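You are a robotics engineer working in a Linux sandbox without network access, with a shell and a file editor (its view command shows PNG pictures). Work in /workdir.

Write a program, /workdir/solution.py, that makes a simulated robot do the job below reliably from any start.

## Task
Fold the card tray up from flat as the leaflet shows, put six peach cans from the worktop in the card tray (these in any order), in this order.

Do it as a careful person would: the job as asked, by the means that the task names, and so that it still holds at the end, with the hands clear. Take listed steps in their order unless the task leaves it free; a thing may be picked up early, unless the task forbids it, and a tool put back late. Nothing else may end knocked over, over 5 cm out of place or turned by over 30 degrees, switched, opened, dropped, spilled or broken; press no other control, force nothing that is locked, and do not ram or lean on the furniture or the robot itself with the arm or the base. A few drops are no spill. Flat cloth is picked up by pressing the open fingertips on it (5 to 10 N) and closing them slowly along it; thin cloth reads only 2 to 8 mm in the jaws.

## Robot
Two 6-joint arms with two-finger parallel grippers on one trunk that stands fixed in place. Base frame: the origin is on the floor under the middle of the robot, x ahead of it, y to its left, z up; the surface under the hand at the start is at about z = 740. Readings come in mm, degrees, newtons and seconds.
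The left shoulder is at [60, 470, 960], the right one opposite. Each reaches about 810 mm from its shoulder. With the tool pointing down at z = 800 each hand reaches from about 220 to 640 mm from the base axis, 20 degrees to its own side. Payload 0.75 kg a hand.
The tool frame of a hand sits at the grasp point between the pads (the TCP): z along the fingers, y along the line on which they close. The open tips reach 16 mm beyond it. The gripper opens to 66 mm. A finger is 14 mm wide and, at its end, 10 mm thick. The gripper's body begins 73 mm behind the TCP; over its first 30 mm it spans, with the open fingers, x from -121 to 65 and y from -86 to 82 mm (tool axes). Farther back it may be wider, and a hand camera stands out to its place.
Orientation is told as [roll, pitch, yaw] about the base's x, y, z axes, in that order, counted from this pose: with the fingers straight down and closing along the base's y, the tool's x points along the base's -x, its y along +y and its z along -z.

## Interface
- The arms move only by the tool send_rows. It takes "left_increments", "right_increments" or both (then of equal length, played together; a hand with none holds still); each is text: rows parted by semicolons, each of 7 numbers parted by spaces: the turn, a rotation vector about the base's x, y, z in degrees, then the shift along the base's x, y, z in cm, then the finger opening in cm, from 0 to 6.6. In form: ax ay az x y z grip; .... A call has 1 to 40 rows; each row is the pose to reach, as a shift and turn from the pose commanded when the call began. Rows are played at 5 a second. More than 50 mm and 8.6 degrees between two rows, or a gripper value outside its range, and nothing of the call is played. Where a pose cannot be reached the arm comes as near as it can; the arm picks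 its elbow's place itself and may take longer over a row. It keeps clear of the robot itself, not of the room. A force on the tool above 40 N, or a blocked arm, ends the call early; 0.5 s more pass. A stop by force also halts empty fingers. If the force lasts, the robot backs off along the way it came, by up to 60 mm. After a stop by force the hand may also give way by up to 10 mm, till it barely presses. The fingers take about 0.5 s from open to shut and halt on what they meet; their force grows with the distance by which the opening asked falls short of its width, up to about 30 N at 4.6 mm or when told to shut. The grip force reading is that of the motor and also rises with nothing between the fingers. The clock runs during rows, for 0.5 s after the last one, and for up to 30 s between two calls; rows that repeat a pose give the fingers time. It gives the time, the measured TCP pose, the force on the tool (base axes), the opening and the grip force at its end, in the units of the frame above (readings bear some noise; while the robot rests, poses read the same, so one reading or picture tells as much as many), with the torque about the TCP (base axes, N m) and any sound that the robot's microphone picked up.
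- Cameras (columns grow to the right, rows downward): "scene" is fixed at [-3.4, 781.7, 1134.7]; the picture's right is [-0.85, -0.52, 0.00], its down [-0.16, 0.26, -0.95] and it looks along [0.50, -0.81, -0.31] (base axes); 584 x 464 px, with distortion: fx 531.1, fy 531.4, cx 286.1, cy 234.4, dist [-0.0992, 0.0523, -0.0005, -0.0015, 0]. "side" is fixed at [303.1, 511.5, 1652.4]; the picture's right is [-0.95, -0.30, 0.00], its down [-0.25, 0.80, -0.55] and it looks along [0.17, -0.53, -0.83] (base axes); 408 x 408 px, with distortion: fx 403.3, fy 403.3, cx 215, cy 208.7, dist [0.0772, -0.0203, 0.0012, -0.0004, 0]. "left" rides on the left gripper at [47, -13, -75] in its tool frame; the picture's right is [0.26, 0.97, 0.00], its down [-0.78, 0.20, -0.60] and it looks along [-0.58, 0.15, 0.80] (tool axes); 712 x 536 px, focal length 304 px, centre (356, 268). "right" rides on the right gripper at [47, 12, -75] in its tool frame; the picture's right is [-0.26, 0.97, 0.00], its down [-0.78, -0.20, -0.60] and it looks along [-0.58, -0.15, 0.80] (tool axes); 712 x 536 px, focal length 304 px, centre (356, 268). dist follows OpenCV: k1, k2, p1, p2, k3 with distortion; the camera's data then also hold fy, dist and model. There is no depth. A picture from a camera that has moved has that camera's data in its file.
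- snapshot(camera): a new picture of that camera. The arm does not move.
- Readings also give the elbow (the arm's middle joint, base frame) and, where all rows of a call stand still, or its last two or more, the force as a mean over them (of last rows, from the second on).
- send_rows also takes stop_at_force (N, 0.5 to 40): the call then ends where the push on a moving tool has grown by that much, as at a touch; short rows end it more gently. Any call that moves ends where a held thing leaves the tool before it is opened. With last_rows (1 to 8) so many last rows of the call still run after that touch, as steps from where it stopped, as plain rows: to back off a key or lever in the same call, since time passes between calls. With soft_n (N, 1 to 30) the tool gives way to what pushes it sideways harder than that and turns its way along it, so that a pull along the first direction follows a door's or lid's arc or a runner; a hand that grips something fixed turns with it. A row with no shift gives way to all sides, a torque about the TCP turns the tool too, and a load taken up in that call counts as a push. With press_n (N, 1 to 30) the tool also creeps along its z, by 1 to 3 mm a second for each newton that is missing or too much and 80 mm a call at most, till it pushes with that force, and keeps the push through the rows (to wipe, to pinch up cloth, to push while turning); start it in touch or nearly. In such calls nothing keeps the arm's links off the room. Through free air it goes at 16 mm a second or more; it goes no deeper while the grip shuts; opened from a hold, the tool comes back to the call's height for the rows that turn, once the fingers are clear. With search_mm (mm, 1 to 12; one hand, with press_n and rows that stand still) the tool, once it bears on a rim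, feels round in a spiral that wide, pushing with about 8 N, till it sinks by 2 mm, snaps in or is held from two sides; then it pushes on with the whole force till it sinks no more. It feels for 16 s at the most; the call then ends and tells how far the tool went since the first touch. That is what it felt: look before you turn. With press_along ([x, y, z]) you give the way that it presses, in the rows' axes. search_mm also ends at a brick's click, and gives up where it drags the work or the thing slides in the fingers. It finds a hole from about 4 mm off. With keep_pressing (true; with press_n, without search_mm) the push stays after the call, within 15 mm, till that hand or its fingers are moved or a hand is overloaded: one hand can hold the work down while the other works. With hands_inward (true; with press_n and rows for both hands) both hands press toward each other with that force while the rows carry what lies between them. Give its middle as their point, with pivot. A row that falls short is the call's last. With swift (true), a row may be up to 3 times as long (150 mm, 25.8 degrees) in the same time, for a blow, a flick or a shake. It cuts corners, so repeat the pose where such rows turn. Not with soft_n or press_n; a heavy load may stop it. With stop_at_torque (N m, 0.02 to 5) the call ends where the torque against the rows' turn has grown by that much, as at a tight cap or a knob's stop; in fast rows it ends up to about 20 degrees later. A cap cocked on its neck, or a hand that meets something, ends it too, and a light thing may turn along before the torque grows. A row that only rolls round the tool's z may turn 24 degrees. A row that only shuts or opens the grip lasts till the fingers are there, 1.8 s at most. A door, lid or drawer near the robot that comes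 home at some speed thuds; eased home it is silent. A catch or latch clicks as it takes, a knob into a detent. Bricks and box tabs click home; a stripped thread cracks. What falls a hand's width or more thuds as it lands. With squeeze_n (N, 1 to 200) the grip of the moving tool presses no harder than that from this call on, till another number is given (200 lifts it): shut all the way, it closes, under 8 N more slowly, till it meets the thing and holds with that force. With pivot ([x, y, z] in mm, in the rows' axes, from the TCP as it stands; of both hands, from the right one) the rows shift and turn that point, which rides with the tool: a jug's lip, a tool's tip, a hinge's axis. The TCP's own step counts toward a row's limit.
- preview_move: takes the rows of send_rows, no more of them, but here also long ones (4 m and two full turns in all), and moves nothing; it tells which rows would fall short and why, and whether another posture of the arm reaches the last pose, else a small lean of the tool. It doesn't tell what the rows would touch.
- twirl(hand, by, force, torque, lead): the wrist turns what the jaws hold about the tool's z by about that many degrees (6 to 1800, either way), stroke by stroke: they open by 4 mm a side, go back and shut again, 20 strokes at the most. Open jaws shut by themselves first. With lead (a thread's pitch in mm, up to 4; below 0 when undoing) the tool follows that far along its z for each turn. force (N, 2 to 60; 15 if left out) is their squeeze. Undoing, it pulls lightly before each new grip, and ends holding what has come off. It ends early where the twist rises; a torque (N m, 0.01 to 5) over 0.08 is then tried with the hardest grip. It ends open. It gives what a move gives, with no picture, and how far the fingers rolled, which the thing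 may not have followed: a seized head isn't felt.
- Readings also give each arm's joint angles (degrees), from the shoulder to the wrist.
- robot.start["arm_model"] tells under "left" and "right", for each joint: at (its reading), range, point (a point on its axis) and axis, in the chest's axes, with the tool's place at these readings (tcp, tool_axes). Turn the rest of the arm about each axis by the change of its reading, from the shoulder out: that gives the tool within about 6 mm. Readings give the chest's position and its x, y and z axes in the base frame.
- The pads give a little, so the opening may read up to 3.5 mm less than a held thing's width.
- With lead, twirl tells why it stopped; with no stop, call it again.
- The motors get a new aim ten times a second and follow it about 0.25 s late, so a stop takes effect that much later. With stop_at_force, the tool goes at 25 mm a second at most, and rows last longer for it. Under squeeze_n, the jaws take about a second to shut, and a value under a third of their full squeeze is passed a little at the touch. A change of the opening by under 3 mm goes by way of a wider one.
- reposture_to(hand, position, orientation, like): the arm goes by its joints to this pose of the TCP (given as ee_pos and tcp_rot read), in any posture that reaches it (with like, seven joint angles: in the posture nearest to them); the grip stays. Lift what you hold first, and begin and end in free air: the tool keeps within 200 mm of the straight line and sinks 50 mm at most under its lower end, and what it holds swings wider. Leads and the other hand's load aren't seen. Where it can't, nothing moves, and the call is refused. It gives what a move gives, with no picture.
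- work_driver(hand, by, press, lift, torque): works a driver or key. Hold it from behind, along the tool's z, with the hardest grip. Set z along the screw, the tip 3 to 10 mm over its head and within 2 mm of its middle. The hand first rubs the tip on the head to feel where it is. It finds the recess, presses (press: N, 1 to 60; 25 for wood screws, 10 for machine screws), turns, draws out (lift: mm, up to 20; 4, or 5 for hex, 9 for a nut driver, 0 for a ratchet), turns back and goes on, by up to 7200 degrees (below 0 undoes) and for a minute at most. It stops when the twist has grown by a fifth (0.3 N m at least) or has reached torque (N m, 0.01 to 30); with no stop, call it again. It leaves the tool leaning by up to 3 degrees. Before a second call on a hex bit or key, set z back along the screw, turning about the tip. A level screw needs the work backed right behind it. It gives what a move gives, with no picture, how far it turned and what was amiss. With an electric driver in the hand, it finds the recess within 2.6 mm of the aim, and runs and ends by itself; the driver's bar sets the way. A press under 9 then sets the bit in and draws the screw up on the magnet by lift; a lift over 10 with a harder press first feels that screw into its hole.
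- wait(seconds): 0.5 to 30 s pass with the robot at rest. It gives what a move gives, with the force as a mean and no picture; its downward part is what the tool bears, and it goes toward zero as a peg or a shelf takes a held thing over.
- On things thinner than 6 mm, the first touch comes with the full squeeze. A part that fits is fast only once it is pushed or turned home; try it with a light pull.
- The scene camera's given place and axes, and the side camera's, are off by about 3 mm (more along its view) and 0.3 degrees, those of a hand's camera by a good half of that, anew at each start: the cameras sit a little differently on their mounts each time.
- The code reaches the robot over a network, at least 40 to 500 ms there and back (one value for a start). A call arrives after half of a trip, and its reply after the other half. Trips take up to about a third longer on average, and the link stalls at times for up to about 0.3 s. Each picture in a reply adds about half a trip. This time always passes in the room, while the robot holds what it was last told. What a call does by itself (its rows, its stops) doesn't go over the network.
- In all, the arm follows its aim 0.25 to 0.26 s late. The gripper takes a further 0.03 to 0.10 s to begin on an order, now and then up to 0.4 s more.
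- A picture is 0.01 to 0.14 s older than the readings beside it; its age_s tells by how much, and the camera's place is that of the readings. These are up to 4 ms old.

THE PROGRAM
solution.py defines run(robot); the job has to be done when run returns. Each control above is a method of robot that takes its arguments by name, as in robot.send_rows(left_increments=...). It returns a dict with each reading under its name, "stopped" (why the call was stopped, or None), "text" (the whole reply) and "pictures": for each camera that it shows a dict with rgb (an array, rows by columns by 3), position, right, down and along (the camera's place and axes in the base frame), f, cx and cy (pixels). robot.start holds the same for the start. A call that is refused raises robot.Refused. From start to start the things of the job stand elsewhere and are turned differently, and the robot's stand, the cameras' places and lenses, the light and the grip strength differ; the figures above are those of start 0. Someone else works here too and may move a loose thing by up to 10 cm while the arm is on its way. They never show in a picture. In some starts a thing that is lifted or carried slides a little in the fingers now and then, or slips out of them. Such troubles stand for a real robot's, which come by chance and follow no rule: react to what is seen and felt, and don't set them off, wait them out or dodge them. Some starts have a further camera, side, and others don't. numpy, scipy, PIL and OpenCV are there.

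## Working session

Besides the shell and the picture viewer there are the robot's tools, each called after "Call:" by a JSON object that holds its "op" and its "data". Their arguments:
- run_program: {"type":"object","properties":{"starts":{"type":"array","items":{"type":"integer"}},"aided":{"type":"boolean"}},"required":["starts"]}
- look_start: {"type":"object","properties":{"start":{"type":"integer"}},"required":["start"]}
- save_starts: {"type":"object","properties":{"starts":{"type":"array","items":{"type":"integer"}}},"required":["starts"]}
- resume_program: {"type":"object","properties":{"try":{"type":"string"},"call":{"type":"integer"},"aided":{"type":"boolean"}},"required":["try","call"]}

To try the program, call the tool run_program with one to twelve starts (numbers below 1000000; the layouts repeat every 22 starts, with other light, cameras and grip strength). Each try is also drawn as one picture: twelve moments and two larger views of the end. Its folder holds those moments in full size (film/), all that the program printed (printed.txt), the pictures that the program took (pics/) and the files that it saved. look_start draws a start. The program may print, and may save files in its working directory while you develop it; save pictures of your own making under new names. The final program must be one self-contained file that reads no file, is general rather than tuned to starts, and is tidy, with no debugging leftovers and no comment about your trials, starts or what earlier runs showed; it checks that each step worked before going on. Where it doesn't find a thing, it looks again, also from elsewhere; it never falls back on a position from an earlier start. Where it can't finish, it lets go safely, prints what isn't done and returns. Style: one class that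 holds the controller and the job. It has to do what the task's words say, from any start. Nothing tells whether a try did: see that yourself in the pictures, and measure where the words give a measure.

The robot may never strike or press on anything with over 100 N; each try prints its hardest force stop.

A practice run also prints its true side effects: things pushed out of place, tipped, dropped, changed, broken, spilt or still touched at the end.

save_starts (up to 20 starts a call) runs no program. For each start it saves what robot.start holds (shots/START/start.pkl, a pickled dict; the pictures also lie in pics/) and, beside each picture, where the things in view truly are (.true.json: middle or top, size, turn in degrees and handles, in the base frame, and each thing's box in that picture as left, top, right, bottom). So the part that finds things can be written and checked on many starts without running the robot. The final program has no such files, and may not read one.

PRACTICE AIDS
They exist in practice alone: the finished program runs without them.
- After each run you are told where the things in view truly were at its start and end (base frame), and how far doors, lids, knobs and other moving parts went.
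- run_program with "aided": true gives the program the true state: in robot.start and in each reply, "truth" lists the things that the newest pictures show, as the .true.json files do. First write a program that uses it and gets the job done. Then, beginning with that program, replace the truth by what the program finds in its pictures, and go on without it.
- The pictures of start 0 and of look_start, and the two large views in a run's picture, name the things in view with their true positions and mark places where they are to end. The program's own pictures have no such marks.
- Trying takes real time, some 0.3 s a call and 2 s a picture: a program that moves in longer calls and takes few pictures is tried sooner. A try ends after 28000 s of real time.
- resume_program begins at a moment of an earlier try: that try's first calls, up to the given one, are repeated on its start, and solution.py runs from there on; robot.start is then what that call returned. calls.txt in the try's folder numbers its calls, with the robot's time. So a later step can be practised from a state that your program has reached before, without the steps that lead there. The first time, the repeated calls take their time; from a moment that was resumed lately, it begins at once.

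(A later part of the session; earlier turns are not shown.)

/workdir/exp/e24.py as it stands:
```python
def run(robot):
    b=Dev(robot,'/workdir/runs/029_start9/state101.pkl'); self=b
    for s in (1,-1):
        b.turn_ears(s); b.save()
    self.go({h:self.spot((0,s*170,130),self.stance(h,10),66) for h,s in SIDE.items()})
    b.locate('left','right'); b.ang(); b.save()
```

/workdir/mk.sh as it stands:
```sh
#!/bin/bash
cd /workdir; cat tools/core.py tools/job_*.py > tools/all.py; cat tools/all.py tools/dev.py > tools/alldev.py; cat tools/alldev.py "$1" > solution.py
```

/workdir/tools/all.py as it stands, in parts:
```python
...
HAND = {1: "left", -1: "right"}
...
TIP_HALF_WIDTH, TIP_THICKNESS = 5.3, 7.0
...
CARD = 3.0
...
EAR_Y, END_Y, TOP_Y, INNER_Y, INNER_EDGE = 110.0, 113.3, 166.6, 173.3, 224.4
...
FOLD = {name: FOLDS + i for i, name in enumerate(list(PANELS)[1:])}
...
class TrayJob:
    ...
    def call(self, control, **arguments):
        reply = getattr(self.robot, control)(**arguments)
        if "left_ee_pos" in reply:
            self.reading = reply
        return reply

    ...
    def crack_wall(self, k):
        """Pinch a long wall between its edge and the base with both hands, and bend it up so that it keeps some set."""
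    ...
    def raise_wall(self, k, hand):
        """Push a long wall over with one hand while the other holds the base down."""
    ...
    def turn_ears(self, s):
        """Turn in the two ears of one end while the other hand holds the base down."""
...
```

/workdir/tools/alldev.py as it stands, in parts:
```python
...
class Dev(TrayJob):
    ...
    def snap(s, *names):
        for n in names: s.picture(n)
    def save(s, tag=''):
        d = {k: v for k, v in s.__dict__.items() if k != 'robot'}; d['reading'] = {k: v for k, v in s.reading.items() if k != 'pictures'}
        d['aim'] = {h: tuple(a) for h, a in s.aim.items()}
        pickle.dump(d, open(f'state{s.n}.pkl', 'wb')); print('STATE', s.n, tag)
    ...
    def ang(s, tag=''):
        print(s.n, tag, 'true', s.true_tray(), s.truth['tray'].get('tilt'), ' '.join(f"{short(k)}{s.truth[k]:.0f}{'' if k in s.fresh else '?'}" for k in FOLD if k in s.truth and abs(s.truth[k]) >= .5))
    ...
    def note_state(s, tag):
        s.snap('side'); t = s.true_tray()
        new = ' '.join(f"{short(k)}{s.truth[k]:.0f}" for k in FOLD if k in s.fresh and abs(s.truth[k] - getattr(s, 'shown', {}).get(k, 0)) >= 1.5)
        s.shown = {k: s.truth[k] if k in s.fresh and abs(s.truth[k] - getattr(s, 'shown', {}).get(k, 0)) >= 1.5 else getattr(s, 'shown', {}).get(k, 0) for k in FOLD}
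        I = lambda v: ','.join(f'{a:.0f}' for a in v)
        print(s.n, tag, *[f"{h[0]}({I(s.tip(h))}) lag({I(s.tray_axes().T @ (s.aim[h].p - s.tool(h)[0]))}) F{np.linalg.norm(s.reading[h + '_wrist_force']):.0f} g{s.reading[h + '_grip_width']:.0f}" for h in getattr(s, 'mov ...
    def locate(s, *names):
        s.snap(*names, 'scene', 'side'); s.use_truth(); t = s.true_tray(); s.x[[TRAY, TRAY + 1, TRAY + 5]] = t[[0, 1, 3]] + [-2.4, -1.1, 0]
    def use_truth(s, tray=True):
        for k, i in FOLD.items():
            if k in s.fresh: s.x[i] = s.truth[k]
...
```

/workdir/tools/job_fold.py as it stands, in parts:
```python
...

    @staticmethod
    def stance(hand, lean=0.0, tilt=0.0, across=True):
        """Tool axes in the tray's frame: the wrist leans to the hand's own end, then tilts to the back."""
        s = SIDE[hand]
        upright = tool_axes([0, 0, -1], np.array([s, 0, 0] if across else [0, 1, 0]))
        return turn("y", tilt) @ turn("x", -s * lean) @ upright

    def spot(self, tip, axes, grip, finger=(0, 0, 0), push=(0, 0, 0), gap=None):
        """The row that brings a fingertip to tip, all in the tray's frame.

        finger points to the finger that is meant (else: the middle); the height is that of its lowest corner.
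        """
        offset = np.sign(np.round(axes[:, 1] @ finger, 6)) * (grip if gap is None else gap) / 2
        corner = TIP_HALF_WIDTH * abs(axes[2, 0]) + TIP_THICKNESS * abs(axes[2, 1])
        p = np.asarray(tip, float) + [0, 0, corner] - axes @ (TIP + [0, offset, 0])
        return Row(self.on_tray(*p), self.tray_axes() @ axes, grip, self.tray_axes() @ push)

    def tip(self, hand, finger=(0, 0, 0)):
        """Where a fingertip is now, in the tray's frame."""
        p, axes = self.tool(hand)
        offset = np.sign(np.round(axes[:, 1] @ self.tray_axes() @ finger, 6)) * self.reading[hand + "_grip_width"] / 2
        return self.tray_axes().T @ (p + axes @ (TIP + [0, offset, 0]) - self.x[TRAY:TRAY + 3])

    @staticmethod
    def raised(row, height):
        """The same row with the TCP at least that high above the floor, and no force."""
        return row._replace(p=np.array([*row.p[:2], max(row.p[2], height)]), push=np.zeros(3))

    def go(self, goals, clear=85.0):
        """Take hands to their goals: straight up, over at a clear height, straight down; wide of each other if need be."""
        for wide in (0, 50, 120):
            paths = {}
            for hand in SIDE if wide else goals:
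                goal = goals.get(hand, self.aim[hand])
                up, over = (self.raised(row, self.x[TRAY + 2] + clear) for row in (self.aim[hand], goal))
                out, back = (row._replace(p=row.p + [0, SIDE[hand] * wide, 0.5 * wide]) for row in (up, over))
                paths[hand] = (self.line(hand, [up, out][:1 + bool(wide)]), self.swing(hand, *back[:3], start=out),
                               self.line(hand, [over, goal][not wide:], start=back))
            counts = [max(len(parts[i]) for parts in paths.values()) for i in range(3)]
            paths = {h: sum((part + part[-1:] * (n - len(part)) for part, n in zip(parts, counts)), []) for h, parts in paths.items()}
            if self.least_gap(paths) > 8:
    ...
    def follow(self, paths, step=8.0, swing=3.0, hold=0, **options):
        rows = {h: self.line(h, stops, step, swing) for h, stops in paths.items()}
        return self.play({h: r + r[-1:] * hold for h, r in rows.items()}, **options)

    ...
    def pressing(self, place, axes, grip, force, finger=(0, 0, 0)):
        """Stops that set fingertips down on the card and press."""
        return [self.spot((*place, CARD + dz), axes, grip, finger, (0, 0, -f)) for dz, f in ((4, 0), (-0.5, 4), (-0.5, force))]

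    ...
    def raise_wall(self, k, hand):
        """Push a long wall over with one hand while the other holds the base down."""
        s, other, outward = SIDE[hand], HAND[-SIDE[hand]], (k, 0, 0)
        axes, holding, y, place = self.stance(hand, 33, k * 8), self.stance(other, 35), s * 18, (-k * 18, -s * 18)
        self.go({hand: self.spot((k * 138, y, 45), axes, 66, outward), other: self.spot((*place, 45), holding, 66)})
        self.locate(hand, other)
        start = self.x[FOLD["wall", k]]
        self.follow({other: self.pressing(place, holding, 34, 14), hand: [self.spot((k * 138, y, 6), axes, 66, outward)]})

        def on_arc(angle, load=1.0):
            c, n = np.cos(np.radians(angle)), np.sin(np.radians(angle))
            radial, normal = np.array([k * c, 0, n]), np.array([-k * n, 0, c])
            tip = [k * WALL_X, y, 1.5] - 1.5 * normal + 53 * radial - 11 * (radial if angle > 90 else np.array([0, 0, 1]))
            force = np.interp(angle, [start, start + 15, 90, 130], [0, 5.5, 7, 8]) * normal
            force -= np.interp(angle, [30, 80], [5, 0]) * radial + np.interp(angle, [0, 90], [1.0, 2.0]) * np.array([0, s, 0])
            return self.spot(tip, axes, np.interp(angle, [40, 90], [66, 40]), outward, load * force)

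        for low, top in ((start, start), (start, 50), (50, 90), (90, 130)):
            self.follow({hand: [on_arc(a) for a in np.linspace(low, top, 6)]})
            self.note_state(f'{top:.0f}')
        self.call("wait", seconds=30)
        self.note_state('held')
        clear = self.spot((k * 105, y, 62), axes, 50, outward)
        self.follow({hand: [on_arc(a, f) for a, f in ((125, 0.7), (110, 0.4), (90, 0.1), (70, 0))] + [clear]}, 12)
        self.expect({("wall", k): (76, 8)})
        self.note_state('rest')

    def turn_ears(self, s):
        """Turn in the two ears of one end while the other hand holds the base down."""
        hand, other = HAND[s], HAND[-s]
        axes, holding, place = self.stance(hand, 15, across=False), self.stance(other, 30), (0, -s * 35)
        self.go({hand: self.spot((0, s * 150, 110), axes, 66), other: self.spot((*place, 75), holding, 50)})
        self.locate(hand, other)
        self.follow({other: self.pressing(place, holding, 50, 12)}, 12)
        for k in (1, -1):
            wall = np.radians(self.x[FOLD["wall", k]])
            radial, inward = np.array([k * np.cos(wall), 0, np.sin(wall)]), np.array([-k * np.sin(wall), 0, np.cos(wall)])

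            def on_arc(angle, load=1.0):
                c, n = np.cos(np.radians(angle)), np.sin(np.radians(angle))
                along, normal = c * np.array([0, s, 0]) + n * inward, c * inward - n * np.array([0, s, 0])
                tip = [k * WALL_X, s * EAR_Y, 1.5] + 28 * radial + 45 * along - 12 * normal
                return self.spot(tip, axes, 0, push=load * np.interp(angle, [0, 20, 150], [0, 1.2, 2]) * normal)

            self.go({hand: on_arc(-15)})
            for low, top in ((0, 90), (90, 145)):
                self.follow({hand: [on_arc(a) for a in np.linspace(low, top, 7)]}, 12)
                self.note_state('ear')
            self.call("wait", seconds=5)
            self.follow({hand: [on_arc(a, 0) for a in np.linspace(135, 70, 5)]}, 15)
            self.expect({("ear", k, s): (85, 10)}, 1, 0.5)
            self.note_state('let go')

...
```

Call:
{"op": "resume_program", "data": {"try": "030_start9", "call": 150, "aided": true}}

```text
start 9: the program ran to its end; ended at 394 s after 40 calls; force stops 0; side effects: none; picture: runs/037_start9/film.png
truly, at the start (base frame, mm): card tray middle [405.0, -49.0, 741.0], turned -80.0 degrees; peach can middle [563.0, 243.0, 785.0], turned -9.0 degrees; card tray inside top [409.0, -48.0, 743.0], turned -80.0 degrees; peach can middle [401.0, -318.0, 785.0], turned -46.0 degrees; peach can middle [326.0, 300.0, 785.0], turned -140.0 degrees; peach can middle [573.0, -323.0, 785.0], turned -133.0 degrees; peach can middle [415.0, 282.0, 785.0], turned -85.0 degrees; peach can middle [303.0, -346.0, 785.0], turned -117.0 degrees; card tray right front ear middle [330.0, -209.0, 741.0], turned to 0.0 degrees (shut 90.0, open 0.0); card tray right outer wall middle [430.0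, -187.0, 741.0], turned to 0.0 degrees (shut 90.0, open 0.0); card tray right wall top middle [435.0, -216.0, 741.0], turned to 0.0 degrees (shut 90.0, open 0.0); card tray right inner wall middle [440.0, -245.0, 741.0], turned to 0.0 degrees (shut 90.0, open 0.0); card tray front wall middle [304.0, -67.0, 741.0], turned to 0.0 degrees (shut 90.0, open 0.0); card tray right back ear middle [531.0, -173.0, 741.0], turned to 0.0 degrees (shut 90.0, open 0.0); card tray left wall top middle [375.0, 118.0, 741.0], turned to 0.0 degrees (shut 90.0, open 0.0); card tray left inner wall middle [370.0, 147.0, 741.0], turned to 0.0 degrees (shut 90.0, open 0.0)
truly, at the end (base frame, mm): card tray middle [399.0, -52.0, 742.0], turned -79.0 degrees; peach can middle [563.0, 243.0, 785.0], turned -9.0 degrees; card tray inside top [403.0, -51.0, 743.0], turned -79.0 degrees; peach can middle [398.0, -320.0, 785.0], turned -47.0 degrees; peach can middle [326.0, 300.0, 785.0], turned -140.0 degrees; peach can middle [573.0, -323.0, 785.0], turned -133.0 degrees; peach can middle [415.0, 282.0, 785.0], turned -85.0 degrees; peach can middle [303.0, -346.0, 785.0], turned -117.0 degrees; card tray right inner wall middle [438.0, -247.0, 745.0], turned to -1.4 degrees (shut 90.0, open 0.0); card tray right wall top middle [432.0, -218.0, 742.0], turned to 6.6 degrees (shut 90.0, open 0.0); card tray right outer wall middle [426.0, -189.0, 741.0], turned to -0.0 degrees (shut 90.0, open 0.0); card tray right back ear middle [469.0, -152.0, 774.0], turned to 86.3 degrees (shut 90.0, open 0.0); card tray right front ear middle [373.0, -172.0, 774.0], turned to 85.4 degrees (shut 90.0, open 0.0); card tray left front ear middle [329.0, 49.0, 774.0], turned to 85.3 degrees (shut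 90.0, open 0.0); card tray left back ear middle [425.0, 68.0, 774.0], turned to 85.2 degrees (shut 90.0, open 0.0); card tray left inner wall middle [360.0, 143.0, 745.0], turned to -1.3 degrees (shut 90.0, open 0.0)
truly, parts that move: card tray right front ear turns from 90 (shut) to 0 (open) degrees: 0 at the start, 0 to 92.3 on the way, 85.4 at the end; card tray right outer wall turns from 90 (shut) to 0 (open) degrees: 0 at the start, -0.1 to 0 on the way, -0 at the end; card tray right wall top turns from 90 (shut) to 0 (open) degrees: 0 at the start, 0 to 20.5 on the way, 6.6 at the end; card tray right inner wall turns from 90 (shut) to 0 (open) degrees: 0 at the start, -1.4 to 14.8 on the way, -1.4 at the end; card tray front wall turns from 90 (shut) to 0 (open) degrees: 0 at the start, 0 to 0 on the way, 0 at the end; card tray right back ear turns from 90 (shut) to 0 (open) degrees: 0 at the start, 0 to 92.7 on the way, 86.3 at the end; card tray left wall top turns from 90 (shut) to 0 (open) degrees: 0 at the start, 0 to 20.5 on the way, 6.5 at the end; card tray left inner wall turns from 90 (shut) to 0 (open) degrees: 0 at the start, -1.4 to 14.6 on the way, -1.3 at the end
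158 pinch l(-1,193,7) lag(1,-2,0) F16 g60 | 396,-51,11  T+7 I+6
160 pinch l(-1,192,11) lag(1,-2,0) F16 g60 | 396,-51,11  T+10 I+10
162 pinch l(-1,190,14) lag(1,-1,-0) F15 g60 | 396,-51,11  T+13 I+12
164 pinch l(-1,190,16) lag(1,-1,-0) F16 g59 | 396,-51,11  E++87 T+16 I+14
166 pinch l(-1,188,19) lag(1,-1,-0) F14 g58 | 396,-51,11  E++92 E-+92 T+20
168 held l(-1,188,19) lag(1,-1,-0) F15 g58 | 396,-51,11  
170 rest l(1,186,50) lag(-0,1,-1) F4 g66 | 398,-54,11  W+78 E++85 E-+86 T+6 I+-1
STATE 170 
178 pinch r(-0,-196,7) lag(0,5,0) F17 g61 | 399,-56,11  T-6 I-6
180 pinch r(-1,-194,12) lag(0,4,-0) F15 g60 | 399,-56,11  T-10 I-10
182 pinch r(-0,-193,14) lag(0,4,-0) F18 g60 | 399,-56,11  T-13 I-12
184 pinch r(-0,-192,16) lag(0,4,-0) F18 g59 | 399,-56,11  E+-88 E--88 T-15 I-15
186 pinch r(-0,-191,19) lag(0,3,-1) F15 g59 | 399,-56,11  E+-93 E--92 T-20
188 held r(-0,-191,19) lag(-0,3,-1) F17 g58 | 399,-56,11  
190 rest r(2,-187,52) lag(-2,0,-3) F4 g66 | 399,-52,11  E+-86 E--85 T-7 I--1
STATE 190
```

```bash
cd /workdir
python3 - <<'E'
s=open('tools/job_fold.py').read()
a=s.index("    @staticmethod\n    def on_flap")
s=s[:a]+'''    @staticmethod
    def on_flap(s, outer, top, inner, length):
        """A point on the outside of an end's inner wall, that far from its crease; the way along it and into it."""
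        way = lambda a: np.array([0, s * np.cos(np.radians(a)), np.sin(np.radians(a))])
        along, into = way(outer + top + inner), way(outer + top + inner + 90)
        crease = [0, s * END_Y, CARD / 2] + (TOP_Y - END_Y) * way(outer) + (INNER_Y - TOP_Y) * way(outer + top)
        return crease + length * along - CARD / 2 * into, along, into

    def end_angles(self, s):
        return [self.x[FOLD[part, s]] for part in ("outer", "top", "inner")]

    def crack_end(self, s):
        """Pinch an end flap between its edge and its outer wall, and bend it up so that it keeps some set.

        A light squeeze breaks the top crease before the inner one, which the roll needs.
        """
        hand, inward, place = HAND[s], (0, -s, 0), (0, s * 161)
        axes = lambda angle: self.stance(hand, -angle, across=False)
        pinch = lambda angle: self.spot((*place, CARD - 0.5), axes(angle), 48, inward, (0, 0, -11), 61 - angle / 12)
        self.go({hand: self.spot((*place, 40), axes(-2.4), 66, inward)})
        self.locate(hand)
        self.follow({hand: self.pressing(place, axes(-2.4), 66, 11, inward)}, 5)
        self.follow({hand: [pinch(-2.4)]}, hold=12, squeeze_n=6.5)
        for angle in (18, 26, 33):
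            self.follow({hand: [pinch(angle)]}, swing=2)
            self.note_state('pinch')
            if self.reading[hand + "_grip_width"] < 50:
                break
        self.call("wait", seconds=10)
        self.follow({hand: [pinch(15)]}, swing=3)
        free = self.aim[hand]._replace(grip=66, push=np.array([0, 0, -3.0]))
        self.follow({hand: [free, self.raised(free, free.p[2] + 30)]}, squeeze_n=200)
        self.note_state('rest')

    def raise_end(self, s):
        """Lift an end flap by its edge and push it upright."""
        hand, other, outward = HAND[s], HAND[-s], (0, s, 0)
        holding, place = self.stance(other, 15, across=False), (0, -s * 40)
        axes = lambda angle: self.stance(hand, np.interp(angle, [10, 60], [6, 28]), across=False)
        self.go({hand: self.spot((0, s * 230, 50), axes(0), 66, outward), other: self.spot((*place, 75), holding, 0)})
        self.locate(hand, other)
        _, top, inner = self.end_angles(s)
        self.follow({other: self.pressing(place, holding, 0, 12), hand: [self.spot((0, s * 230, 2), axes(0), 66, outward)]})

        def on_arc(angle, load=1.0):
            bent = np.interp(angle, [0, 13], [0, 9])
            edge, along, into = self.on_flap(s, angle, top + bent, inner + 0.7 * bent, INNER_EDGE - INNER_Y)
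            force = np.interp(angle, [0, 13, 90], [0, 1.8, 2.6]) * into - np.interp(angle, [15, 60], [4, 0]) * along
            return self.spot(edge - [0, 0, 12], axes(angle), np.interp(angle, [30, 70], [66, 40]), outward, load * force)

        for low, high in ((0, 0), (0, 30), (30, 60), (60, 90)):
            self.follow({hand: [on_arc(a) for a in np.linspace(low, high, 6)]})
            self.note_state(f'{high:.0f}')
        self.call("wait", seconds=15)
        rows = [on_arc(a, f) for a, f in ((80, 0.6), (60, 0.2), (40, 0))]
        self.follow({hand: rows + [self.raised(rows[-1], rows[-1].p[2] + 40)]}, 12)
        self.note_state('rest')

    def roll_end(self, s):
        """Roll an end's inner wall over and squeeze it home."""
        hand, other, inward = HAND[s], HAND[-s], (0, -s, 0)
        outer, top, inner = self.end_angles(s)

        def pushing(outer, roll, force, off=0.0):
            bent = min(roll - np.interp(force, [0, 4], [inner, inner + 12]), 92)
            tip, _, into = self.on_flap(s, outer, bent, roll - bent, 38)
            axes = self.stance(hand, np.interp(outer + roll, [90, 150, 200, 250], [28, 15, 8, 2]), across=False)
            tip = tip - off * into + [0, s * np.interp(outer + roll, [150, 190], [TIP_THICKNESS + 2, 0]), 0]
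            span = END_Y + CARD / 2 - s * tip[1] + np.interp(roll, [80, 100, 125], [14, 8, 0])
            grip = np.interp(outer + roll, [120, 160], [0, 1]) * np.clip(span / axes[1, 1], 0, 66)
            return self.spot(tip, axes, grip, inward, force * into * (roll < 140))

        self.go({hand: pushing(outer, top + inner, 0, 14)}, 135)
        start = top + inner + 25
        self.follow({hand: [pushing(outer + (90 - outer) * t, top + inner + 25 * t, 4 * t) for t in np.linspace(0, 1, 5)]})
        self.note_state('up')
        for rolls in ((start + 10, 65), (80, 90, 100), (115, 130), (145, 160), (170, 180)):
            self.follow({hand: [pushing(90, r, 5) for r in rolls]})
            self.note_state(rolls[-1]); self.snap('scene')
        self.save()
        self.follow({hand: [self.aim[hand]._replace(grip=0)]}, hold=5)
        self.note_state('squeezed'); self.snap('scene', 'right')
'''
s=s.replace("force = np.interp(angle, [start, start + 15, 90, 130], [0, 5.5, 7, 8]) * normal","force = np.interp(angle, [start, start + 15, 90, 130, 150], [0, 5.5, 7, 8, 10]) * normal")
s=s.replace("(50, 90), (90, 130)):","(50, 90), (90, 130), (130, 148)):")
s=s.replace("((125, 0.7), (110, 0.4), (90, 0.1), (70, 0))","((140, 0.7), (120, 0.4), (100, 0.1), (78, 0))")
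s=s.replace("self.go({hand: on_arc(-15)})\n            for low, top in ((0, 90), (90, 145)):","start = self.x[FOLD['ear', k, s]]\n            self.go({hand: on_arc(start - 15)})\n            for low, top in ((start, 90), (90, 145)):")
open('tools/job_fold.py','w').write(s)
E
cat exp/e23.py exp/e24.py | head -40; grep -n STATE runs/029_start9/printed.txt; sed -n 1,60p runs/029_start9/printed.txt | cut -c1-150
```

```text
def pinch_diag(self,k,hands,sq,tilt,lean,press=12,angles=(2,6,10,14)):
    inward=(-k,0,0); axes=lambda h,angle: self.stance(h,lean,-k*angle); place={h:(k*67.5,SIDE[h]*90) for h in hands}
    self.go({h:self.spot((*place[h],25),axes(h,-tilt),66,inward) for h in hands},clear=50)
    self.look(*hands)
    self.follow({h:self.pressing(place[h],axes(h,-tilt),66,press,inward) for h in hands},5)
    pinch=lambda h,angle,gap: self.spot((*place[h],CARD-.5),axes(h,angle),50,inward,(0,0,-press),gap)
    self.follow({h:[pinch(h,-tilt,62)] for h in hands},hold=9,squeeze_n=sq)
    def rep(tag):
        self.snap('side'); w=self.truth['wall',k]; o=[]
        for h in hands:
            R=self.tray_axes().T@self.tool(h)[1]; z=self.tip(h,(k,0,0))[2]-TIP_HALF_WIDTH*abs(R[2,0])
            zn=self.tip(h,inward)[2]-TIP_HALF_WIDTH*abs(R[2,0])
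            o.append(f"g{self.reading[h+'_grip_width']:.1f} far{z:.1f} near{zn:.1f} lap{1.5+53*np.sin(np.radians(w))+1.5-z:.1f}")
        print('  ',tag,f'w{w:.1f}',*o,self.reading[hands[0]+'_wrist_force'],self.true_tray()[:2]); return w
    print('CONFIG',k,hands,sq,tilt); rep('0')
    for a in angles:
        self.follow({h:[pinch(h,a,61-a/12)] for h in hands},swing=3)
        if rep(a)<.5: break
    else:
        self.call('wait',seconds=5); rep('5s')
    self.follow({h:[self.aim[h]._replace(grip=66,push=np.array([0,0,-3.])),self.raised(self.aim[h]._replace(grip=66),800)] for h in hands},squeeze_n=200)
    self.snap('side'); self.ang('   rest'); self.use_truth(); self.expect(shift=2)

def feel(self,k,h,lean):
    inward=(-k,0,0); place=(k*67.5,SIDE[h]*90)
    for tilt,finger,z in ((7,(k,0,0),0),(-2,inward,3)):
        axes=self.stance(h,lean,k*tilt); pl=(place[0]+(66*k if z==0 else 0)+5*k*(z==0),place[1]); o=[]
        self.go({h:self.spot((*pl,15),axes,66,finger)},clear=30)
        for f in (5,14):
            self.follow({h:[self.spot((*pl,z-.5),axes,66,finger,(0,0,-f))]},5,hold=1)
            R=self.tray_axes().T@self.tool(h)[1]; o.append(round(self.tip(h,finger)[2]-TIP_HALF_WIDTH*abs(R[2,0])-(TIP_THICKNESS*abs(R[2,1]) if z==0 else 0),2))
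        print('feel',tilt,o)
def run(robot):
    b=Dev(robot,'/workdir/runs/010_start9/state14.pkl'); self=b
    self.go({'right':self.spot((0,-170,120),self.stance('right',20),66)})
    feel(b,1,'left',20)
    for tilt in (1.8,2.6,3.2): pinch_diag(b,1,['left'],11,tilt,20,press=14,angles=(-1,2,6,9))
def run(robot):
    b=Dev(robot,'/workdir/runs/029_start9/state101.pkl'); self=b
    for s in (1,-1):
13:STATE 39 
26:STATE 57 
39:STATE 83 
52:STATE 101 
21 pinch l[97.4 93.9 12. ] lag[-1.2 -1.9  0.5] Fz18 g61.5 r[ 97.5 -94.9  12. ] lag[-1.3  2.9  0.5] Fz19 g61.0
21       true [407. -49. 741.  10.] 0 W+18
24 pinch l[91.6 93.4 13.8] lag[ 3.2 -1.4  2.7] Fz20 g50.6 r[ 91.  -94.8  13.3] lag[3.7 2.7 3.2] Fz22 g48.8
24       true [407. -49. 741.  10.] 0 W+6
26 rest 4 l[95.8 91.4 47. ] lag[-0.9  0.7 -0.5] Fz-4 g65.8 r[ 93.9 -91.1  47.3] lag[ 1.  -0.9 -0.7] Fz-3 g65.6
26       true [405. -48. 741.  10.] 0 W+6 O+0
33 pinch l[97.1 93.5 11.6] lag[-1.  -1.5  0.8] Fz21 g60.6 r[ 96.2 -93.5  11.3] lag[-0.   1.5  1.1] Fz19 g58.6
33       true [406. -47. 741.  10.] 0 W+24
36 pinch l[95.  93.2 15.8] lag[-0.1 -1.2  0.8] Fz22 g59.7 r[ 94.2 -93.6  15.7] lag[0.7 1.6 0.8] Fz20 g57.6
36       true [406. -47. 741.  10.] 0 W+32
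39 rest 15 l[94.5 90.9 47.9] lag[ 0.4  1.1 -1.3] Fz-3 g66.1 r[ 94.4 -91.   47.6] lag[ 0.4 -1.  -1. ] Fz-2 g66.0
39       true [404. -47. 741.  10.] 0 W+14
STATE 39 
47 14 l[93.6 15.5 10.5] lag[2.  2.6 0.1] Fz-2 g66.1 r[-19.1 -19.2   6.7] lag[ 1.1  1.2 -1.1] Fz23 g34.0
47       true [404. -47. 741.  10.] 0 W+16
49 50 l[78.8 15.6 37.6] lag[2.8 2.4 0.6] Fz-5 g62.3 r[-19.3 -19.1   6.7] lag[ 1.3  1.1 -1.1] Fz21 g34.0
49       true [404. -47. 741.  10.] 0 W+51
51 90 l[53.1 15.4 48.7] lag[5.  2.6 1.4] Fz-3 g41.2 r[-19.3 -19.1   6.7] lag[ 1.3  1.1 -1.1] Fz21 g34.0
51       true [404. -47. 741.  10.] 0 W+97
53 130 l[25.4 15.9 40.7] lag[5.4 2.1 0.6] Fz1 g41.2 r[-19.4 -19.1   6.7] lag[ 1.5  1.1 -1.1] Fz20 g34.0
53       true [404. -47. 741.  10.] 0 W+135 E++-1 E+--1
55 held l[21.  15.1 44.2] lag[ 9.8  2.9 -2.9] Fz1 g40.5 r[-19.6 -19.4   6.4] lag[ 1.6  1.4 -0.9] Fz21 g34.0
55       true [403. -47. 741.  10.] 0 W+136 E++-3 E+--3
57 rest l[82.  17.9 73.7] lag[-1.6 -0.  -4.3] Fz-2 g50.3 r[-19.5 -19.4   6.4] lag[ 1.5  1.4 -0.9] Fz21 g34.0
57       true [403. -47. 741.  10.] 0 W+71 E++-1 E+--1
STATE 57 
64 pinch l[-98.2  94.   12.5] lag[ 1.9 -1.8 -0.1] Fz17 g60.5 r[-98.4 -93.3  12.7] lag[ 2.2  1.2 -0.2] Fz19 g60.2
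64       true [399. -50. 741.  10.] 0 W+71? W-18 E++-1? E+--1?
67 pinch l[-96.2  93.5  16.1] lag[ 1.2 -1.4  0.4] Fz17 g59.6 r[-96.  -93.4  16.4] lag[1.1 1.4 0.2] Fz18 g59.3
67       true [399. -50. 741.  10.] 0 W+71? W-27 E++-1? E+--1?
70 rest 10 l[-95.2  91.1  47.4] lag[ 0.2  0.9 -0.8] Fz-4 g66.2 r[-94.6 -91.9  49.7] lag[-0.4 -0.  -3.1] Fz-4 g66.0
70       true [402. -50. 741.  10.] 0 W+71? W-11 E++-1? E+--1?
77 pinch l[-99.1  93.5  12.1] lag[ 2.8 -1.4  0.3] Fz18 g57.6 r[-97.4 -93.7  12.1] lag[1.2 1.7 0.4] Fz18 g58.8
77       true [400. -49. 741.  11.] 0 W+71? W-29 E++-1? E+--1?
80 pinch l[-96.7  93.4  16. ] lag[ 1.8 -1.3  0.5] Fz18 g56.1 r[-94.9 -94.   16.1] lag[-0.1  2.   0.4] Fz15 g57.6
80       true [401. -49. 741.  11.] 0 W+71? W-38 E++-1? E+--1?
83 rest 19 l[-93.   91.5  47.2] lag[-1.9  0.5 -0.7] Fz-2 g65.9 r[-93.3 -92.3  49.3] lag[-1.5  0.3 -2.7] Fz-3 g66.1
83       true [404. -49. 741.  11.] 0 W+71? W-18 E++-1? E+--1?
STATE 83 
91 18 l[-92.9  18.   14.9] lag[-1.8  0.1 -1.2] Fz3 g65.9 r[ 17.5 -19.6   6.4] lag[ 0.4  1.6 -0.8] Fz20 g33.7
91       true [404. -49. 741.  11.] 0 W+71 W-18 E++-1? E+--1
93 50 l[-80.1  17.6  38.1] lag[-1.4  0.3  0.1] Fz-6 g62.5 r[ 17.8 -19.7   6.3] lag[ 0.3  1.6 -0.8] Fz22 g33.7
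93       true [405. -49. 741.  11.] 0 W+71 W-48 E++-1? E+--1
95 90 l[-54.4  16.6  52.5] lag[-3.8  1.3 -2.3] Fz1 g41.2 r[ 17.9 -19.6   6.3] lag[ 0.1  1.5 -0.8] Fz21 g33.7
95       true [405. -49. 741.  11.] 0 W+71 W-93 E++-1? E+--1
97 130 l[-28.1  17.7  42.3] lag[-2.7  0.3 -1. ] Fz5 g40.6 r[ 18.  -19.6   6.3] lag[ 0.   1.6 -0.8] Fz21 g33.7
97       true [405. -49. 741.  11.] 0 W+71 W-131 E++-1? E+--1
99 held l[-24.5  17.9  39.4] lag[-6.3  0.1  1.8] Fz6 g40.6 r[ 18.4 -19.6   6.4] lag[-0.4  1.6 -0.9] Fz20 g33.7
99       true [405. -48. 741.  11.] 0 W+71 W-136 E++-1? E-+-3 E+--1 E---3
101 rest l[-80.5  17.8  68.3] lag[0.2 0.2 1. ] Fz-4 g50.4 r[ 18.4 -19.6   6.5] lag[-0.4  1.6 -1. ] Fz22 g33.7
101       true [405. -48. 741.  11.] 0 W+71 W-81 E++-1? E-+-1 E+--1 E---1
STATE 101 
```

```bash
cd /workdir; cat > exp/e30.py <<'E'
def run(robot):
    b=Dev(robot,'/workdir/runs/029_start9/state39.pkl'); self=b
    b.raise_wall(1,'left'); b.use_truth(); b.save()
    while b.x[FOLD['wall',-1]]<14: b.crack_wall(-1); b.locate()
    b.save()
    b.raise_wall(-1,'left'); b.locate(); b.ang(); b.save()
E
./mk.sh exp/e30.py
```

```text
(no output)
```

Call:
{"op": "resume_program", "data": {"try": "029_start9", "call": 39, "aided": true}}

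```text
start 9: the program ran to its end; ended at 257 s after 72 calls; force stops 0; side effects: can tray is still touched; picture: runs/038_start9/film.png
truly, at the start (base frame, mm): card tray middle [405.0, -49.0, 741.0], turned -80.0 degrees; peach can middle [563.0, 243.0, 785.0], turned -9.0 degrees; card tray inside top [409.0, -48.0, 743.0], turned -80.0 degrees; peach can middle [401.0, -318.0, 785.0], turned -46.0 degrees; peach can middle [326.0, 300.0, 785.0], turned -140.0 degrees; peach can middle [573.0, -323.0, 785.0], turned -133.0 degrees; peach can middle [415.0, 282.0, 785.0], turned -85.0 degrees; peach can middle [303.0, -346.0, 785.0], turned -117.0 degrees; card tray right front ear middle [330.0, -209.0, 741.0], turned to 0.0 degrees (shut 90.0, open 0.0); card tray right outer wall middle [430.0, -187.0, 741.0], turned to 0.0 degrees (shut 90.0, open 0.0); card tray right wall top middle [435.0, -216.0, 741.0], turned to 0.0 degrees (shut 90.0, open 0.0); card tray right inner wall middle [440.0, -245.0, 741.0], turned to 0.0 degrees (shut 90.0, open 0.0); card tray front wall middle [304.0, -67.0, 741.0], turned to 0.0 degrees (shut 90.0, open 0.0); card tray right back ear middle [531.0, -173.0, 741.0], turned to 0.0 degrees (shut 90.0, open 0.0); card tray left wall top middle [375.0, 118.0, 741.0], turned to 0.0 degrees (shut 90.0, open 0.0); card tray left inner wall middle [370.0, 147.0, 741.0], turned to 0.0 degrees (shut 90.0, open 0.0)
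truly, at the end (base frame, mm): card tray middle [407.0, -52.0, 741.0], turned -79.0 degrees; peach can middle [563.0, 243.0, 785.0], turned -9.0 degrees; card tray inside top [411.0, -51.0, 743.0], turned -79.0 degrees; peach can middle [401.0, -318.0, 785.0], turned -46.0 degrees; peach can middle [326.0, 300.0, 785.0], turned -140.0 degrees; peach can middle [573.0, -323.0, 785.0], turned -133.0 degrees; peach can middle [415.0, 282.0, 785.0], turned -85.0 degrees; peach can middle [303.0, -346.0, 785.0], turned -117.0 degrees; card tray front wall middle [331.0, -67.0, 768.0], turned to 88.9 degrees (shut 90.0, open 0.0); card tray back wall middle [480.0, -37.0, 768.0], turned to 93.4 degrees (shut 90.0, open 0.0); card tray right outer wall middle [434.0, -189.0, 742.0], turned to 0.2 degrees (shut 90.0, open 0.0); card tray left front ear middle [292.0, 71.0, 767.0], turned to -18.8 degrees (shut 90.0, open 0.0); card tray right back ear middle [527.0, -168.0, 768.0], turned to -36.5 degrees (shut 90.0, open 0.0); card tray right wall top middle [440.0, -218.0, 742.0], turned to -0.0 degrees (shut 90.0, open 0.0); card tray right front ear middle [348.0, -208.0, 767.0], turned to -18.8 degrees (shut 90.0, open 0.0); card tray left outer wall middle [379.0, 86.0, 742.0], turned to 0.1 degrees (shut 90.0, open 0.0)
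truly, parts that move: card tray right front ear turns from 90 (shut) to 0 (open) degrees: 0 at the start, -37.7 to 0 on the way, -18.8 at the end; card tray right outer wall turns from 90 (shut) to 0 (open) degrees: 0 at the start, 0 to 0.5 on the way, 0.2 at the end; card tray right wall top turns from 90 (shut) to 0 (open) degrees: 0 at the start, 0 to 0 on the way, -0 at the end; card tray right inner wall turns from 90 (shut) to 0 (open) degrees: 0 at the start, 0 to 0 on the way, -0 at the end; card tray front wall turns from 90 (shut) to 0 (open) degrees: 0 at the start, 0 to 149 on the way, 88.9 at the end; card tray right back ear turns from 90 (shut) to 0 (open) degrees: 0 at the start, -67.1 to 0 on the way, -36.5 at the end; card tray left wall top turns from 90 (shut) to 0 (open) degrees: 0 at the start, 0 to 0 on the way, -0 at the end; card tray left inner wall turns from 90 (shut) to 0 (open) degrees: 0 at the start, 0 to 0 on the way, -0 at the end
47 14 l(94,15,11) lag(2,3,-1) F16 g66 | 404,-48,10  W+15
49 50 l(79,15,38) lag(3,3,-0) F14 g62 | 404,-48,10  W+51
51 90 l(53,15,49) lag(5,3,1) F14 g41 | 404,-48,10  W+97
53 130 l(25,17,41) lag(5,1,0) F12 g41 | 404,-48,10  W+135 E+--2
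  ?? 53 hand gap 4
55 148 l(21,16,35) lag(1,2,-3) F17 g40 | 404,-48,10  W+145 E++-22 E+--22
57 held l(14,17,26) lag(7,1,5) F9 g40 | 403,-48,10  W+157 E++-67 E+--67
59 rest l(81,18,72) lag(-0,0,-2) F10 g50 | 403,-48,10  W+94 E++-37 E+--37
STATE 59 
66 pinch l(-98,96,12) lag(1,-4,0) F21 g60 r(-98,-94,13) lag(1,2,-0) F21 g60 | 399,-51,10  W-18
69 pinch l(-96,95,16) lag(1,-3,1) F24 g59 r(-95,-94,16) lag(1,2,0) F19 g59 | 400,-51,10  W-26
72 rest 11 l(-93,92,48) lag(-1,-0,-2) F3 g66 r(-92,-92,49) lag(-2,-0,-3) F4 g66 | 403,-51,11  W-10
81 pinch l(-98,94,12) lag(1,-2,0) F19 g58 r(-97,-94,13) lag(1,2,-0) F18 g58 | 401,-51,11  W-29
84 pinch l(-96,94,16) lag(1,-2,1) F20 g56 r(-95,-94,16) lag(0,2,1) F17 g57 | 402,-51,11  W-37
87 rest 18 l(-95,91,48) lag(-0,1,-2) F4 g66 r(-93,-93,48) lag(-2,1,-2) F3 g66 | 406,-51,11  W-18
STATE 89 
97 18 l(-94,17,14) lag(-1,1,-1) F11 g66 | 406,-51,11  
99 50 l(-81,17,38) lag(-1,1,-0) F8 g62 | 406,-51,11  W-48
101 90 l(-55,17,53) lag(-3,1,-2) F10 g42 | 406,-51,11  W-93
103 130 l(-28,19,40) lag(-3,-1,1) F8 g40 | 406,-51,11  W-134
  ?? 103 hand gap 4
105 148 l(-23,18,35) lag(1,0,-3) F20 g41 | 406,-51,11  W-143 E-+-17 E---17
107 held l(-20,17,31) lag(-2,1,1) F11 g41 | 407,-52,11  W-149 E-+-38 E---38
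109 rest l(-80,18,69) lag(-0,-0,0) F7 g50 | 407,-52,11  W-89 E-+-19 E---19
111  true [407. -52. 741.  11.] 0 W+93 W-89 E++-37? E-+-19 E+--36 E---19
STATE 111
```

```bash
cd /workdir; cat > exp/e31.py <<'E'
def run(robot):
    b=Dev(robot,'/workdir/runs/038_start9/state111.pkl'); self=b
    for s in (1,-1): b.turn_ears(s); b.locate(); b.ang(); b.save()
    self.go({'right': self.spot((-20,-170,150),self.stance('right',10,across=False),66)},110)
    b.crack_end(1); b.locate(); b.save()
    b.raise_end(1); b.locate(); b.save()
    b.roll_end(1); b.ang(); b.save()
E
./mk.sh exp/e31.py
```

```text
(no output)
```

Call:
{"op": "resume_program", "data": {"try": "038_start9", "call": 111, "aided": true}}

```text
start 9: the program ran to its end; ended at 423 s after 108 calls; force stops 0; side effects: can tray is still touched; can tray left side is still touched; can tray left inner is still touched; picture: runs/039_start9/film.png
truly, at the start (base frame, mm): card tray middle [405.0, -49.0, 741.0], turned -80.0 degrees; peach can middle [563.0, 243.0, 785.0], turned -9.0 degrees; card tray inside top [409.0, -48.0, 743.0], turned -80.0 degrees; peach can middle [401.0, -318.0, 785.0], turned -46.0 degrees; peach can middle [326.0, 300.0, 785.0], turned -140.0 degrees; peach can middle [573.0, -323.0, 785.0], turned -133.0 degrees; peach can middle [415.0, 282.0, 785.0], turned -85.0 degrees; peach can middle [303.0, -346.0, 785.0], turned -117.0 degrees; card tray right front ear middle [330.0, -209.0, 741.0], turned to 0.0 degrees (shut 90.0, open 0.0); card tray right outer wall middle [430.0, -187.0, 741.0], turned to 0.0 degrees (shut 90.0, open 0.0); card tray right wall top middle [435.0, -216.0, 741.0], turned to 0.0 degrees (shut 90.0, open 0.0);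 card tray right inner wall middle [440.0, -245.0, 741.0], turned to 0.0 degrees (shut 90.0, open 0.0); card tray front wall middle [304.0, -67.0, 741.0], turned to 0.0 degrees (shut 90.0, open 0.0); card tray right back ear middle [531.0, -173.0, 741.0], turned to 0.0 degrees (shut 90.0, open 0.0); card tray left wall top middle [375.0, 118.0, 741.0], turned to 0.0 degrees (shut 90.0, open 0.0); card tray left inner wall middle [370.0, 147.0, 741.0], turned to 0.0 degrees (shut 90.0, open 0.0)
truly, at the end (base frame, mm): card tray middle [400.0, -63.0, 741.0], turned -80.0 degrees; peach can middle [563.0, 243.0, 785.0], turned -9.0 degrees; card tray inside top [404.0, -62.0, 743.0], turned -80.0 degrees; peach can middle [401.0, -318.0, 785.0], turned -46.0 degrees; peach can middle [326.0, 300.0, 785.0], turned -140.0 degrees; peach can middle [573.0, -323.0, 785.0], turned -133.0 degrees; peach can middle [415.0, 282.0, 785.0], turned -85.0 degrees; peach can middle [303.0, -346.0, 785.0], turned -117.0 degrees; card tray left wall top middle [380.0, 46.0, 794.0], turned to 97.0 degrees (shut 90.0, open 0.0); card tray left inner wall middle [383.0, 34.0, 769.0], turned to 62.8 degrees (shut 90.0, open 0.0); card tray left outer wall middle [380.0, 49.0, 768.0], turned to 88.8 degrees (shut 90.0, open 0.0); card tray left front ear middle [338.0, 38.0, 769.0], turned to 89.5 degrees (shut 90.0, open 0.0); card tray left back ear middle [423.0, 53.0, 769.0], turned to 89.5 degrees (shut 90.0, open 0.0); card tray right back ear middle [463.0, -165.0, 769.0], turned to 87.5 degrees (shut 90.0, open 0.0); card tray right front ear middle [378.0, -181.0, 769.0], turned to 85.6 degrees (shut 90.0, open 0.0); card tray front wall middle [324.0, -77.0, 768.0], turned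 to 86.6 degrees (shut 90.0, open 0.0)
truly, parts that move: card tray right front ear turns from 90 (shut) to 0 (open) degrees: 0 at the start, -38.7 to 147.5 on the way, 85.6 at the end; card tray right outer wall turns from 90 (shut) to 0 (open) degrees: 0 at the start, 0 to 0.5 on the way, 0.1 at the end; card tray right wall top turns from 90 (shut) to 0 (open) degrees: 0 at the start, 0 to 0 on the way, -0 at the end; card tray right inner wall turns from 90 (shut) to 0 (open) degrees: 0 at the start, 0 to 0 on the way, -0 at the end; card tray front wall turns from 90 (shut) to 0 (open) degrees: 0 at the start, 0 to 149.2 on the way, 86.6 at the end; card tray right back ear turns from 90 (shut) to 0 (open) degrees: 0 at the start, -66.1 to 150.7 on the way, 87.5 at the end; card tray left wall top turns from 90 (shut) to 0 (open) degrees: 0 at the start, 0 to 98.9 on the way, 97 at the end; card tray left inner wall turns from 90 (shut) to 0 (open) degrees: 0 at the start, -1.2 to 62.8 on the way, 62.8 at the end
120 ear l(31,122,30) lag(-1,-0,-1) F8 g0 | 403,-55,11  W+92 E++88
122 ear l(42,80,31) lag(-2,0,-2) F9 g0 | 403,-55,11  E++146
125 let go l(37,136,29) lag(0,1,1) F8 g0 | 403,-55,11  W+88 E++86
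128 ear l(-34,121,33) lag(2,1,-1) F7 g0 | 403,-55,11  W-92 E-+90
130 ear l(-44,78,33) lag(3,2,-1) F8 g0 | 403,-55,11  W-89 E-+148
133 let go l(-37,135,32) lag(-1,1,0) F7 g0 | 403,-55,11  W-86 E-+87
135  true [403. -55. 741.  11.] 0 W+88 W-86 E++86 E-+86 E+--36? E---19?
STATE 135 
144 ear r(34,-121,34) lag(-1,-1,-2) F9 g0 | 401,-57,11  W+92 E+-91
146 ear r(43,-80,34) lag(-2,0,-2) F8 g0 | 401,-57,11  E+-150
149 let go r(38,-135,32) lag(1,-2,0) F8 g0 | 401,-57,11  W+88 E+-88
152 ear r(-35,-121,34) lag(2,-1,0) F7 g0 | 401,-57,11  W-89 E--90
154 ear r(-44,-79,32) lag(1,-1,2) F4 g0 | 401,-57,11  E--147
157 let go r(-40,-136,35) lag(-0,-0,-1) F6 g0 | 401,-57,11  W-84 E--86
159  true [401. -57. 741.  11.] 0 W+88 W-84 E++86 E-+86 E+-88 E--86
STATE 159 
168 pinch l(-0,191,14) lag(-0,-1,-0) F17 g59 | 398,-54,11  T+13 I+12
170 pinch l(0,188,19) lag(-0,-1,-0) F19 g58 | 398,-54,11  T+20 I+15
172 pinch l(1,185,22) lag(-1,0,-0) F15 g49 | 398,-56,11  W+90 W-88 T+5 I+-1
176 rest l(1,191,42) lag(-1,-2,-0) F3 g66 | 400,-62,11  E++81 E-+84
STATE 178 
186 0 l(0,197,4) lag(-1,-6,-7) F40 g66 | 400,-62,11  
188 30 l(1,167,69) lag(-1,-0,-0) F4 g66 | 400,-62,11  O+17 T+25 I+13
190 60 l(0,132,107) lag(-0,0,-0) F3 g47 | 400,-62,11  W+87 O+50 T+28 I+10
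192 90 l(-1,77,111) lag(1,1,-0) F7 g40 | 400,-62,11  W-86 O+87 T+23 I+7
195 rest l(-0,157,124) lag(0,0,0) F4 g60 | 400,-62,11  O+51 T+13 I+1
STATE 197 
200 up l(-1,99,93) lag(1,1,-1) F8 g8 | 400,-62,11  E-+90 O+90 T+26 I+9
202 65 l(-1,101,73) lag(1,2,-0) F5 g43 | 400,-62,11  E++88 E-+88 O+77 T+65 I+14
205 100 l(-2,98,46) lag(2,-2,1) F11 g54 | 400,-62,11  O+81 T+92 I+15
  ?? 206 hand gap 7
208 130 l(-0,98,28) lag(0,-3,2) F7 g39 | 400,-62,11  O+88 T+99 I+34
  ?? 209 hand gap 5
211 160 l(-0,102,26) lag(0,2,-7) F16 g25 | 400,-62,11  E-+90 O+90 I+52
  ?? 212 hand gap 8
214 180 l(1,105,26) lag(-0,5,-9) F10 g19 | 400,-63,10  I+62
STATE 215 
217 squeezed l(0,105,26) lag(-0,5,-9) F9 g19 | 400,-63,10  T+97
219  true [400. -63. 741.  10.] 0 W+87 W-87 E++90 E-+90 O+89 T+97 I+63 E+-88 E--86
STATE 219
```

```bash
cd /workdir
cat > exp/e32.py <<'E'
def run(robot):
    b=Dev(robot,'/workdir/runs/039_start9/state215.pkl'); self=b
    s=1; hand,other='left','right'
    row=lambda z,g,lean,gap: self.spot((0,115,z),self.stance(hand,lean,across=False),g,(0,s,0),gap=gap)
    for z,g,lean,gap in ((20,34,0,34),(12,34,0,34),(12,20,0,24),(12,0,0,20),(12,0,6,16),(12,0,12,12)):
        self.follow({hand:[row(z,g,lean,gap)]},4,hold=3); b.note_state('sq')
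    b.snap('scene','left','right'); b.ang(); b.save()
    self.follow({hand:[row(12,30,6,30),row(90,30,6,30)]},8); b.note_state('off');b.snap('scene','left','right')
E
./mk.sh exp/e32.py
```

```text
(no output)
```

Call:
{"op": "resume_program", "data": {"try": "039_start9", "call": 215, "aided": true}}

```text
start 9: the program crashed; ended at 420 s after 0 calls; force stops 0; side effects: can tray is still touched; can tray left side is still touched; can tray left inner is still touched; picture: runs/040_start9/film.png
truly, at the start (base frame, mm): card tray middle [405.0, -49.0, 741.0], turned -80.0 degrees; peach can middle [563.0, 243.0, 785.0], turned -9.0 degrees; card tray inside top [409.0, -48.0, 743.0], turned -80.0 degrees; peach can middle [401.0, -318.0, 785.0], turned -46.0 degrees; peach can middle [326.0, 300.0, 785.0], turned -140.0 degrees; peach can middle [573.0, -323.0, 785.0], turned -133.0 degrees; peach can middle [415.0, 282.0, 785.0], turned -85.0 degrees; peach can middle [303.0, -346.0, 785.0], turned -117.0 degrees; card tray right front ear middle [330.0, -209.0, 741.0], turned to 0.0 degrees (shut 90.0, open 0.0); card tray right outer wall middle [430.0, -187.0, 741.0], turned to 0.0 degrees (shut 90.0, open 0.0); card tray right wall top middle [435.0, -216.0, 741.0], turned to 0.0 degrees (shut 90.0, open 0.0); card tray right inner wall middle [440.0, -245.0, 741.0], turned to 0.0 degrees (shut 90.0, open 0.0); card tray front wall middle [304.0, -67.0, 741.0], turned to 0.0 degrees (shut 90.0, open 0.0); card tray right back ear middle [531.0, -173.0, 741.0], turned to 0.0 degrees (shut 90.0, open 0.0); card tray left wall top middle [375.0, 118.0, 741.0], turned to 0.0 degrees (shut 90.0, open 0.0); card tray left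 inner wall middle [370.0, 147.0, 741.0], turned to 0.0 degrees (shut 90.0, open 0.0)
truly, at the end (base frame, mm): card tray middle [401.0, -63.0, 741.0], turned -79.0 degrees; peach can middle [563.0, 243.0, 785.0], turned -9.0 degrees; card tray inside top [405.0, -62.0, 743.0], turned -79.0 degrees; peach can middle [401.0, -318.0, 785.0], turned -46.0 degrees; peach can middle [326.0, 300.0, 785.0], turned -140.0 degrees; peach can middle [573.0, -323.0, 785.0], turned -133.0 degrees; peach can middle [415.0, 282.0, 785.0], turned -85.0 degrees; peach can middle [303.0, -346.0, 785.0], turned -117.0 degrees; card tray left wall top middle [380.0, 46.0, 794.0], turned to 98.0 degrees (shut 90.0, open 0.0); card tray left inner wall middle [383.0, 34.0, 769.0], turned to 61.5 degrees (shut 90.0, open 0.0); card tray left outer wall middle [380.0, 49.0, 768.0], turned to 88.8 degrees (shut 90.0, open 0.0); card tray left front ear middle [337.0, 38.0, 769.0], turned to 89.5 degrees (shut 90.0, open 0.0); card tray left back ear middle [423.0, 54.0, 768.0], turned to 89.6 degrees (shut 90.0, open 0.0); card tray right back ear middle [464.0, -164.0, 768.0], turned to 87.0 degrees (shut 90.0, open 0.0); card tray right front ear middle [378.0, -181.0, 769.0], turned to 86.0 degrees (shut 90.0, open 0.0); card tray front wall middle [324.0, -77.0, 768.0], turned to 86.2 degrees (shut 90.0, open 0.0)
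truly, parts that move: card tray right front ear turns from 90 (shut) to 0 (open) degrees: 0 at the start, -19.1 to 148.1 on the way, 86 at the end; card tray right outer wall turns from 90 (shut) to 0 (open) degrees: 0 at the start, 0 to 0.1 on the way, 0.1 at the end; card tray right wall top turns from 90 (shut) to 0 (open) degrees: 0 at the start, 0 to 0 on the way, -0 at the end; card tray right inner wall turns from 90 (shut) to 0 (open) degrees: 0 at the start, 0 to 0 on the way, -0 at the end; card tray front wall turns from 90 (shut) to 0 (open) degrees: 0 at the start, 0 to 91.6 on the way, 86.2 at the end; card tray right back ear turns from 90 (shut) to 0 (open) degrees: 0 at the start, -35.9 to 149.9 on the way, 87 at the end; card tray left wall top turns from 90 (shut) to 0 (open) degrees: 0 at the start, 0 to 99.1 on the way, 98 at the end; card tray left inner wall turns from 90 (shut) to 0 (open) degrees: 0 at the start, -1.3 to 61.5 on the way, 61.5 at the end
  ?? 215 hand gap -5
Traceback (most recent call last):
  File "solution.py", line 871, in run
    self.follow({hand:[row(z,g,lean,gap)]},4,hold=3); b.note_state('sq')
    ~~~~~~~~~~~^^^^^^^^^^^^^^^^^^^^^^^^^^^^^^^^^^^^^
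  File "solution.py", line 595, in follow
    return self.play({h: r + r[-1:] * hold for h, r in rows.items()}, **options)
           ~~~~~~~~~^^^^^^^^^^^^^^^^^^^^^^^^^^^^^^^^^^^^^^^^^^^^^^^^^^^^^^^^^^^^
  File "solution.py", line 865, in play
    return TrayJob.play(s, paths, **o)
           ~~~~~~~~~~~~^^^^^^^^^^^^^^^
  File "solution.py", line 340, in play
    raise Interrupted("the hands would meet")
<run_path>.Interrupted: the hands would meet
```

```bash
cd /workdir; sed -i "s/^    row=lambda z,g,lean,gap/    b.go({other:self.spot((-20,-170,150),self.stance('right',10,across=False),66)},110); b.note_state('holder off'); b.save()\n&/" exp/e32.py; ./mk.sh exp/e32.py
```

```text
(no output)
```

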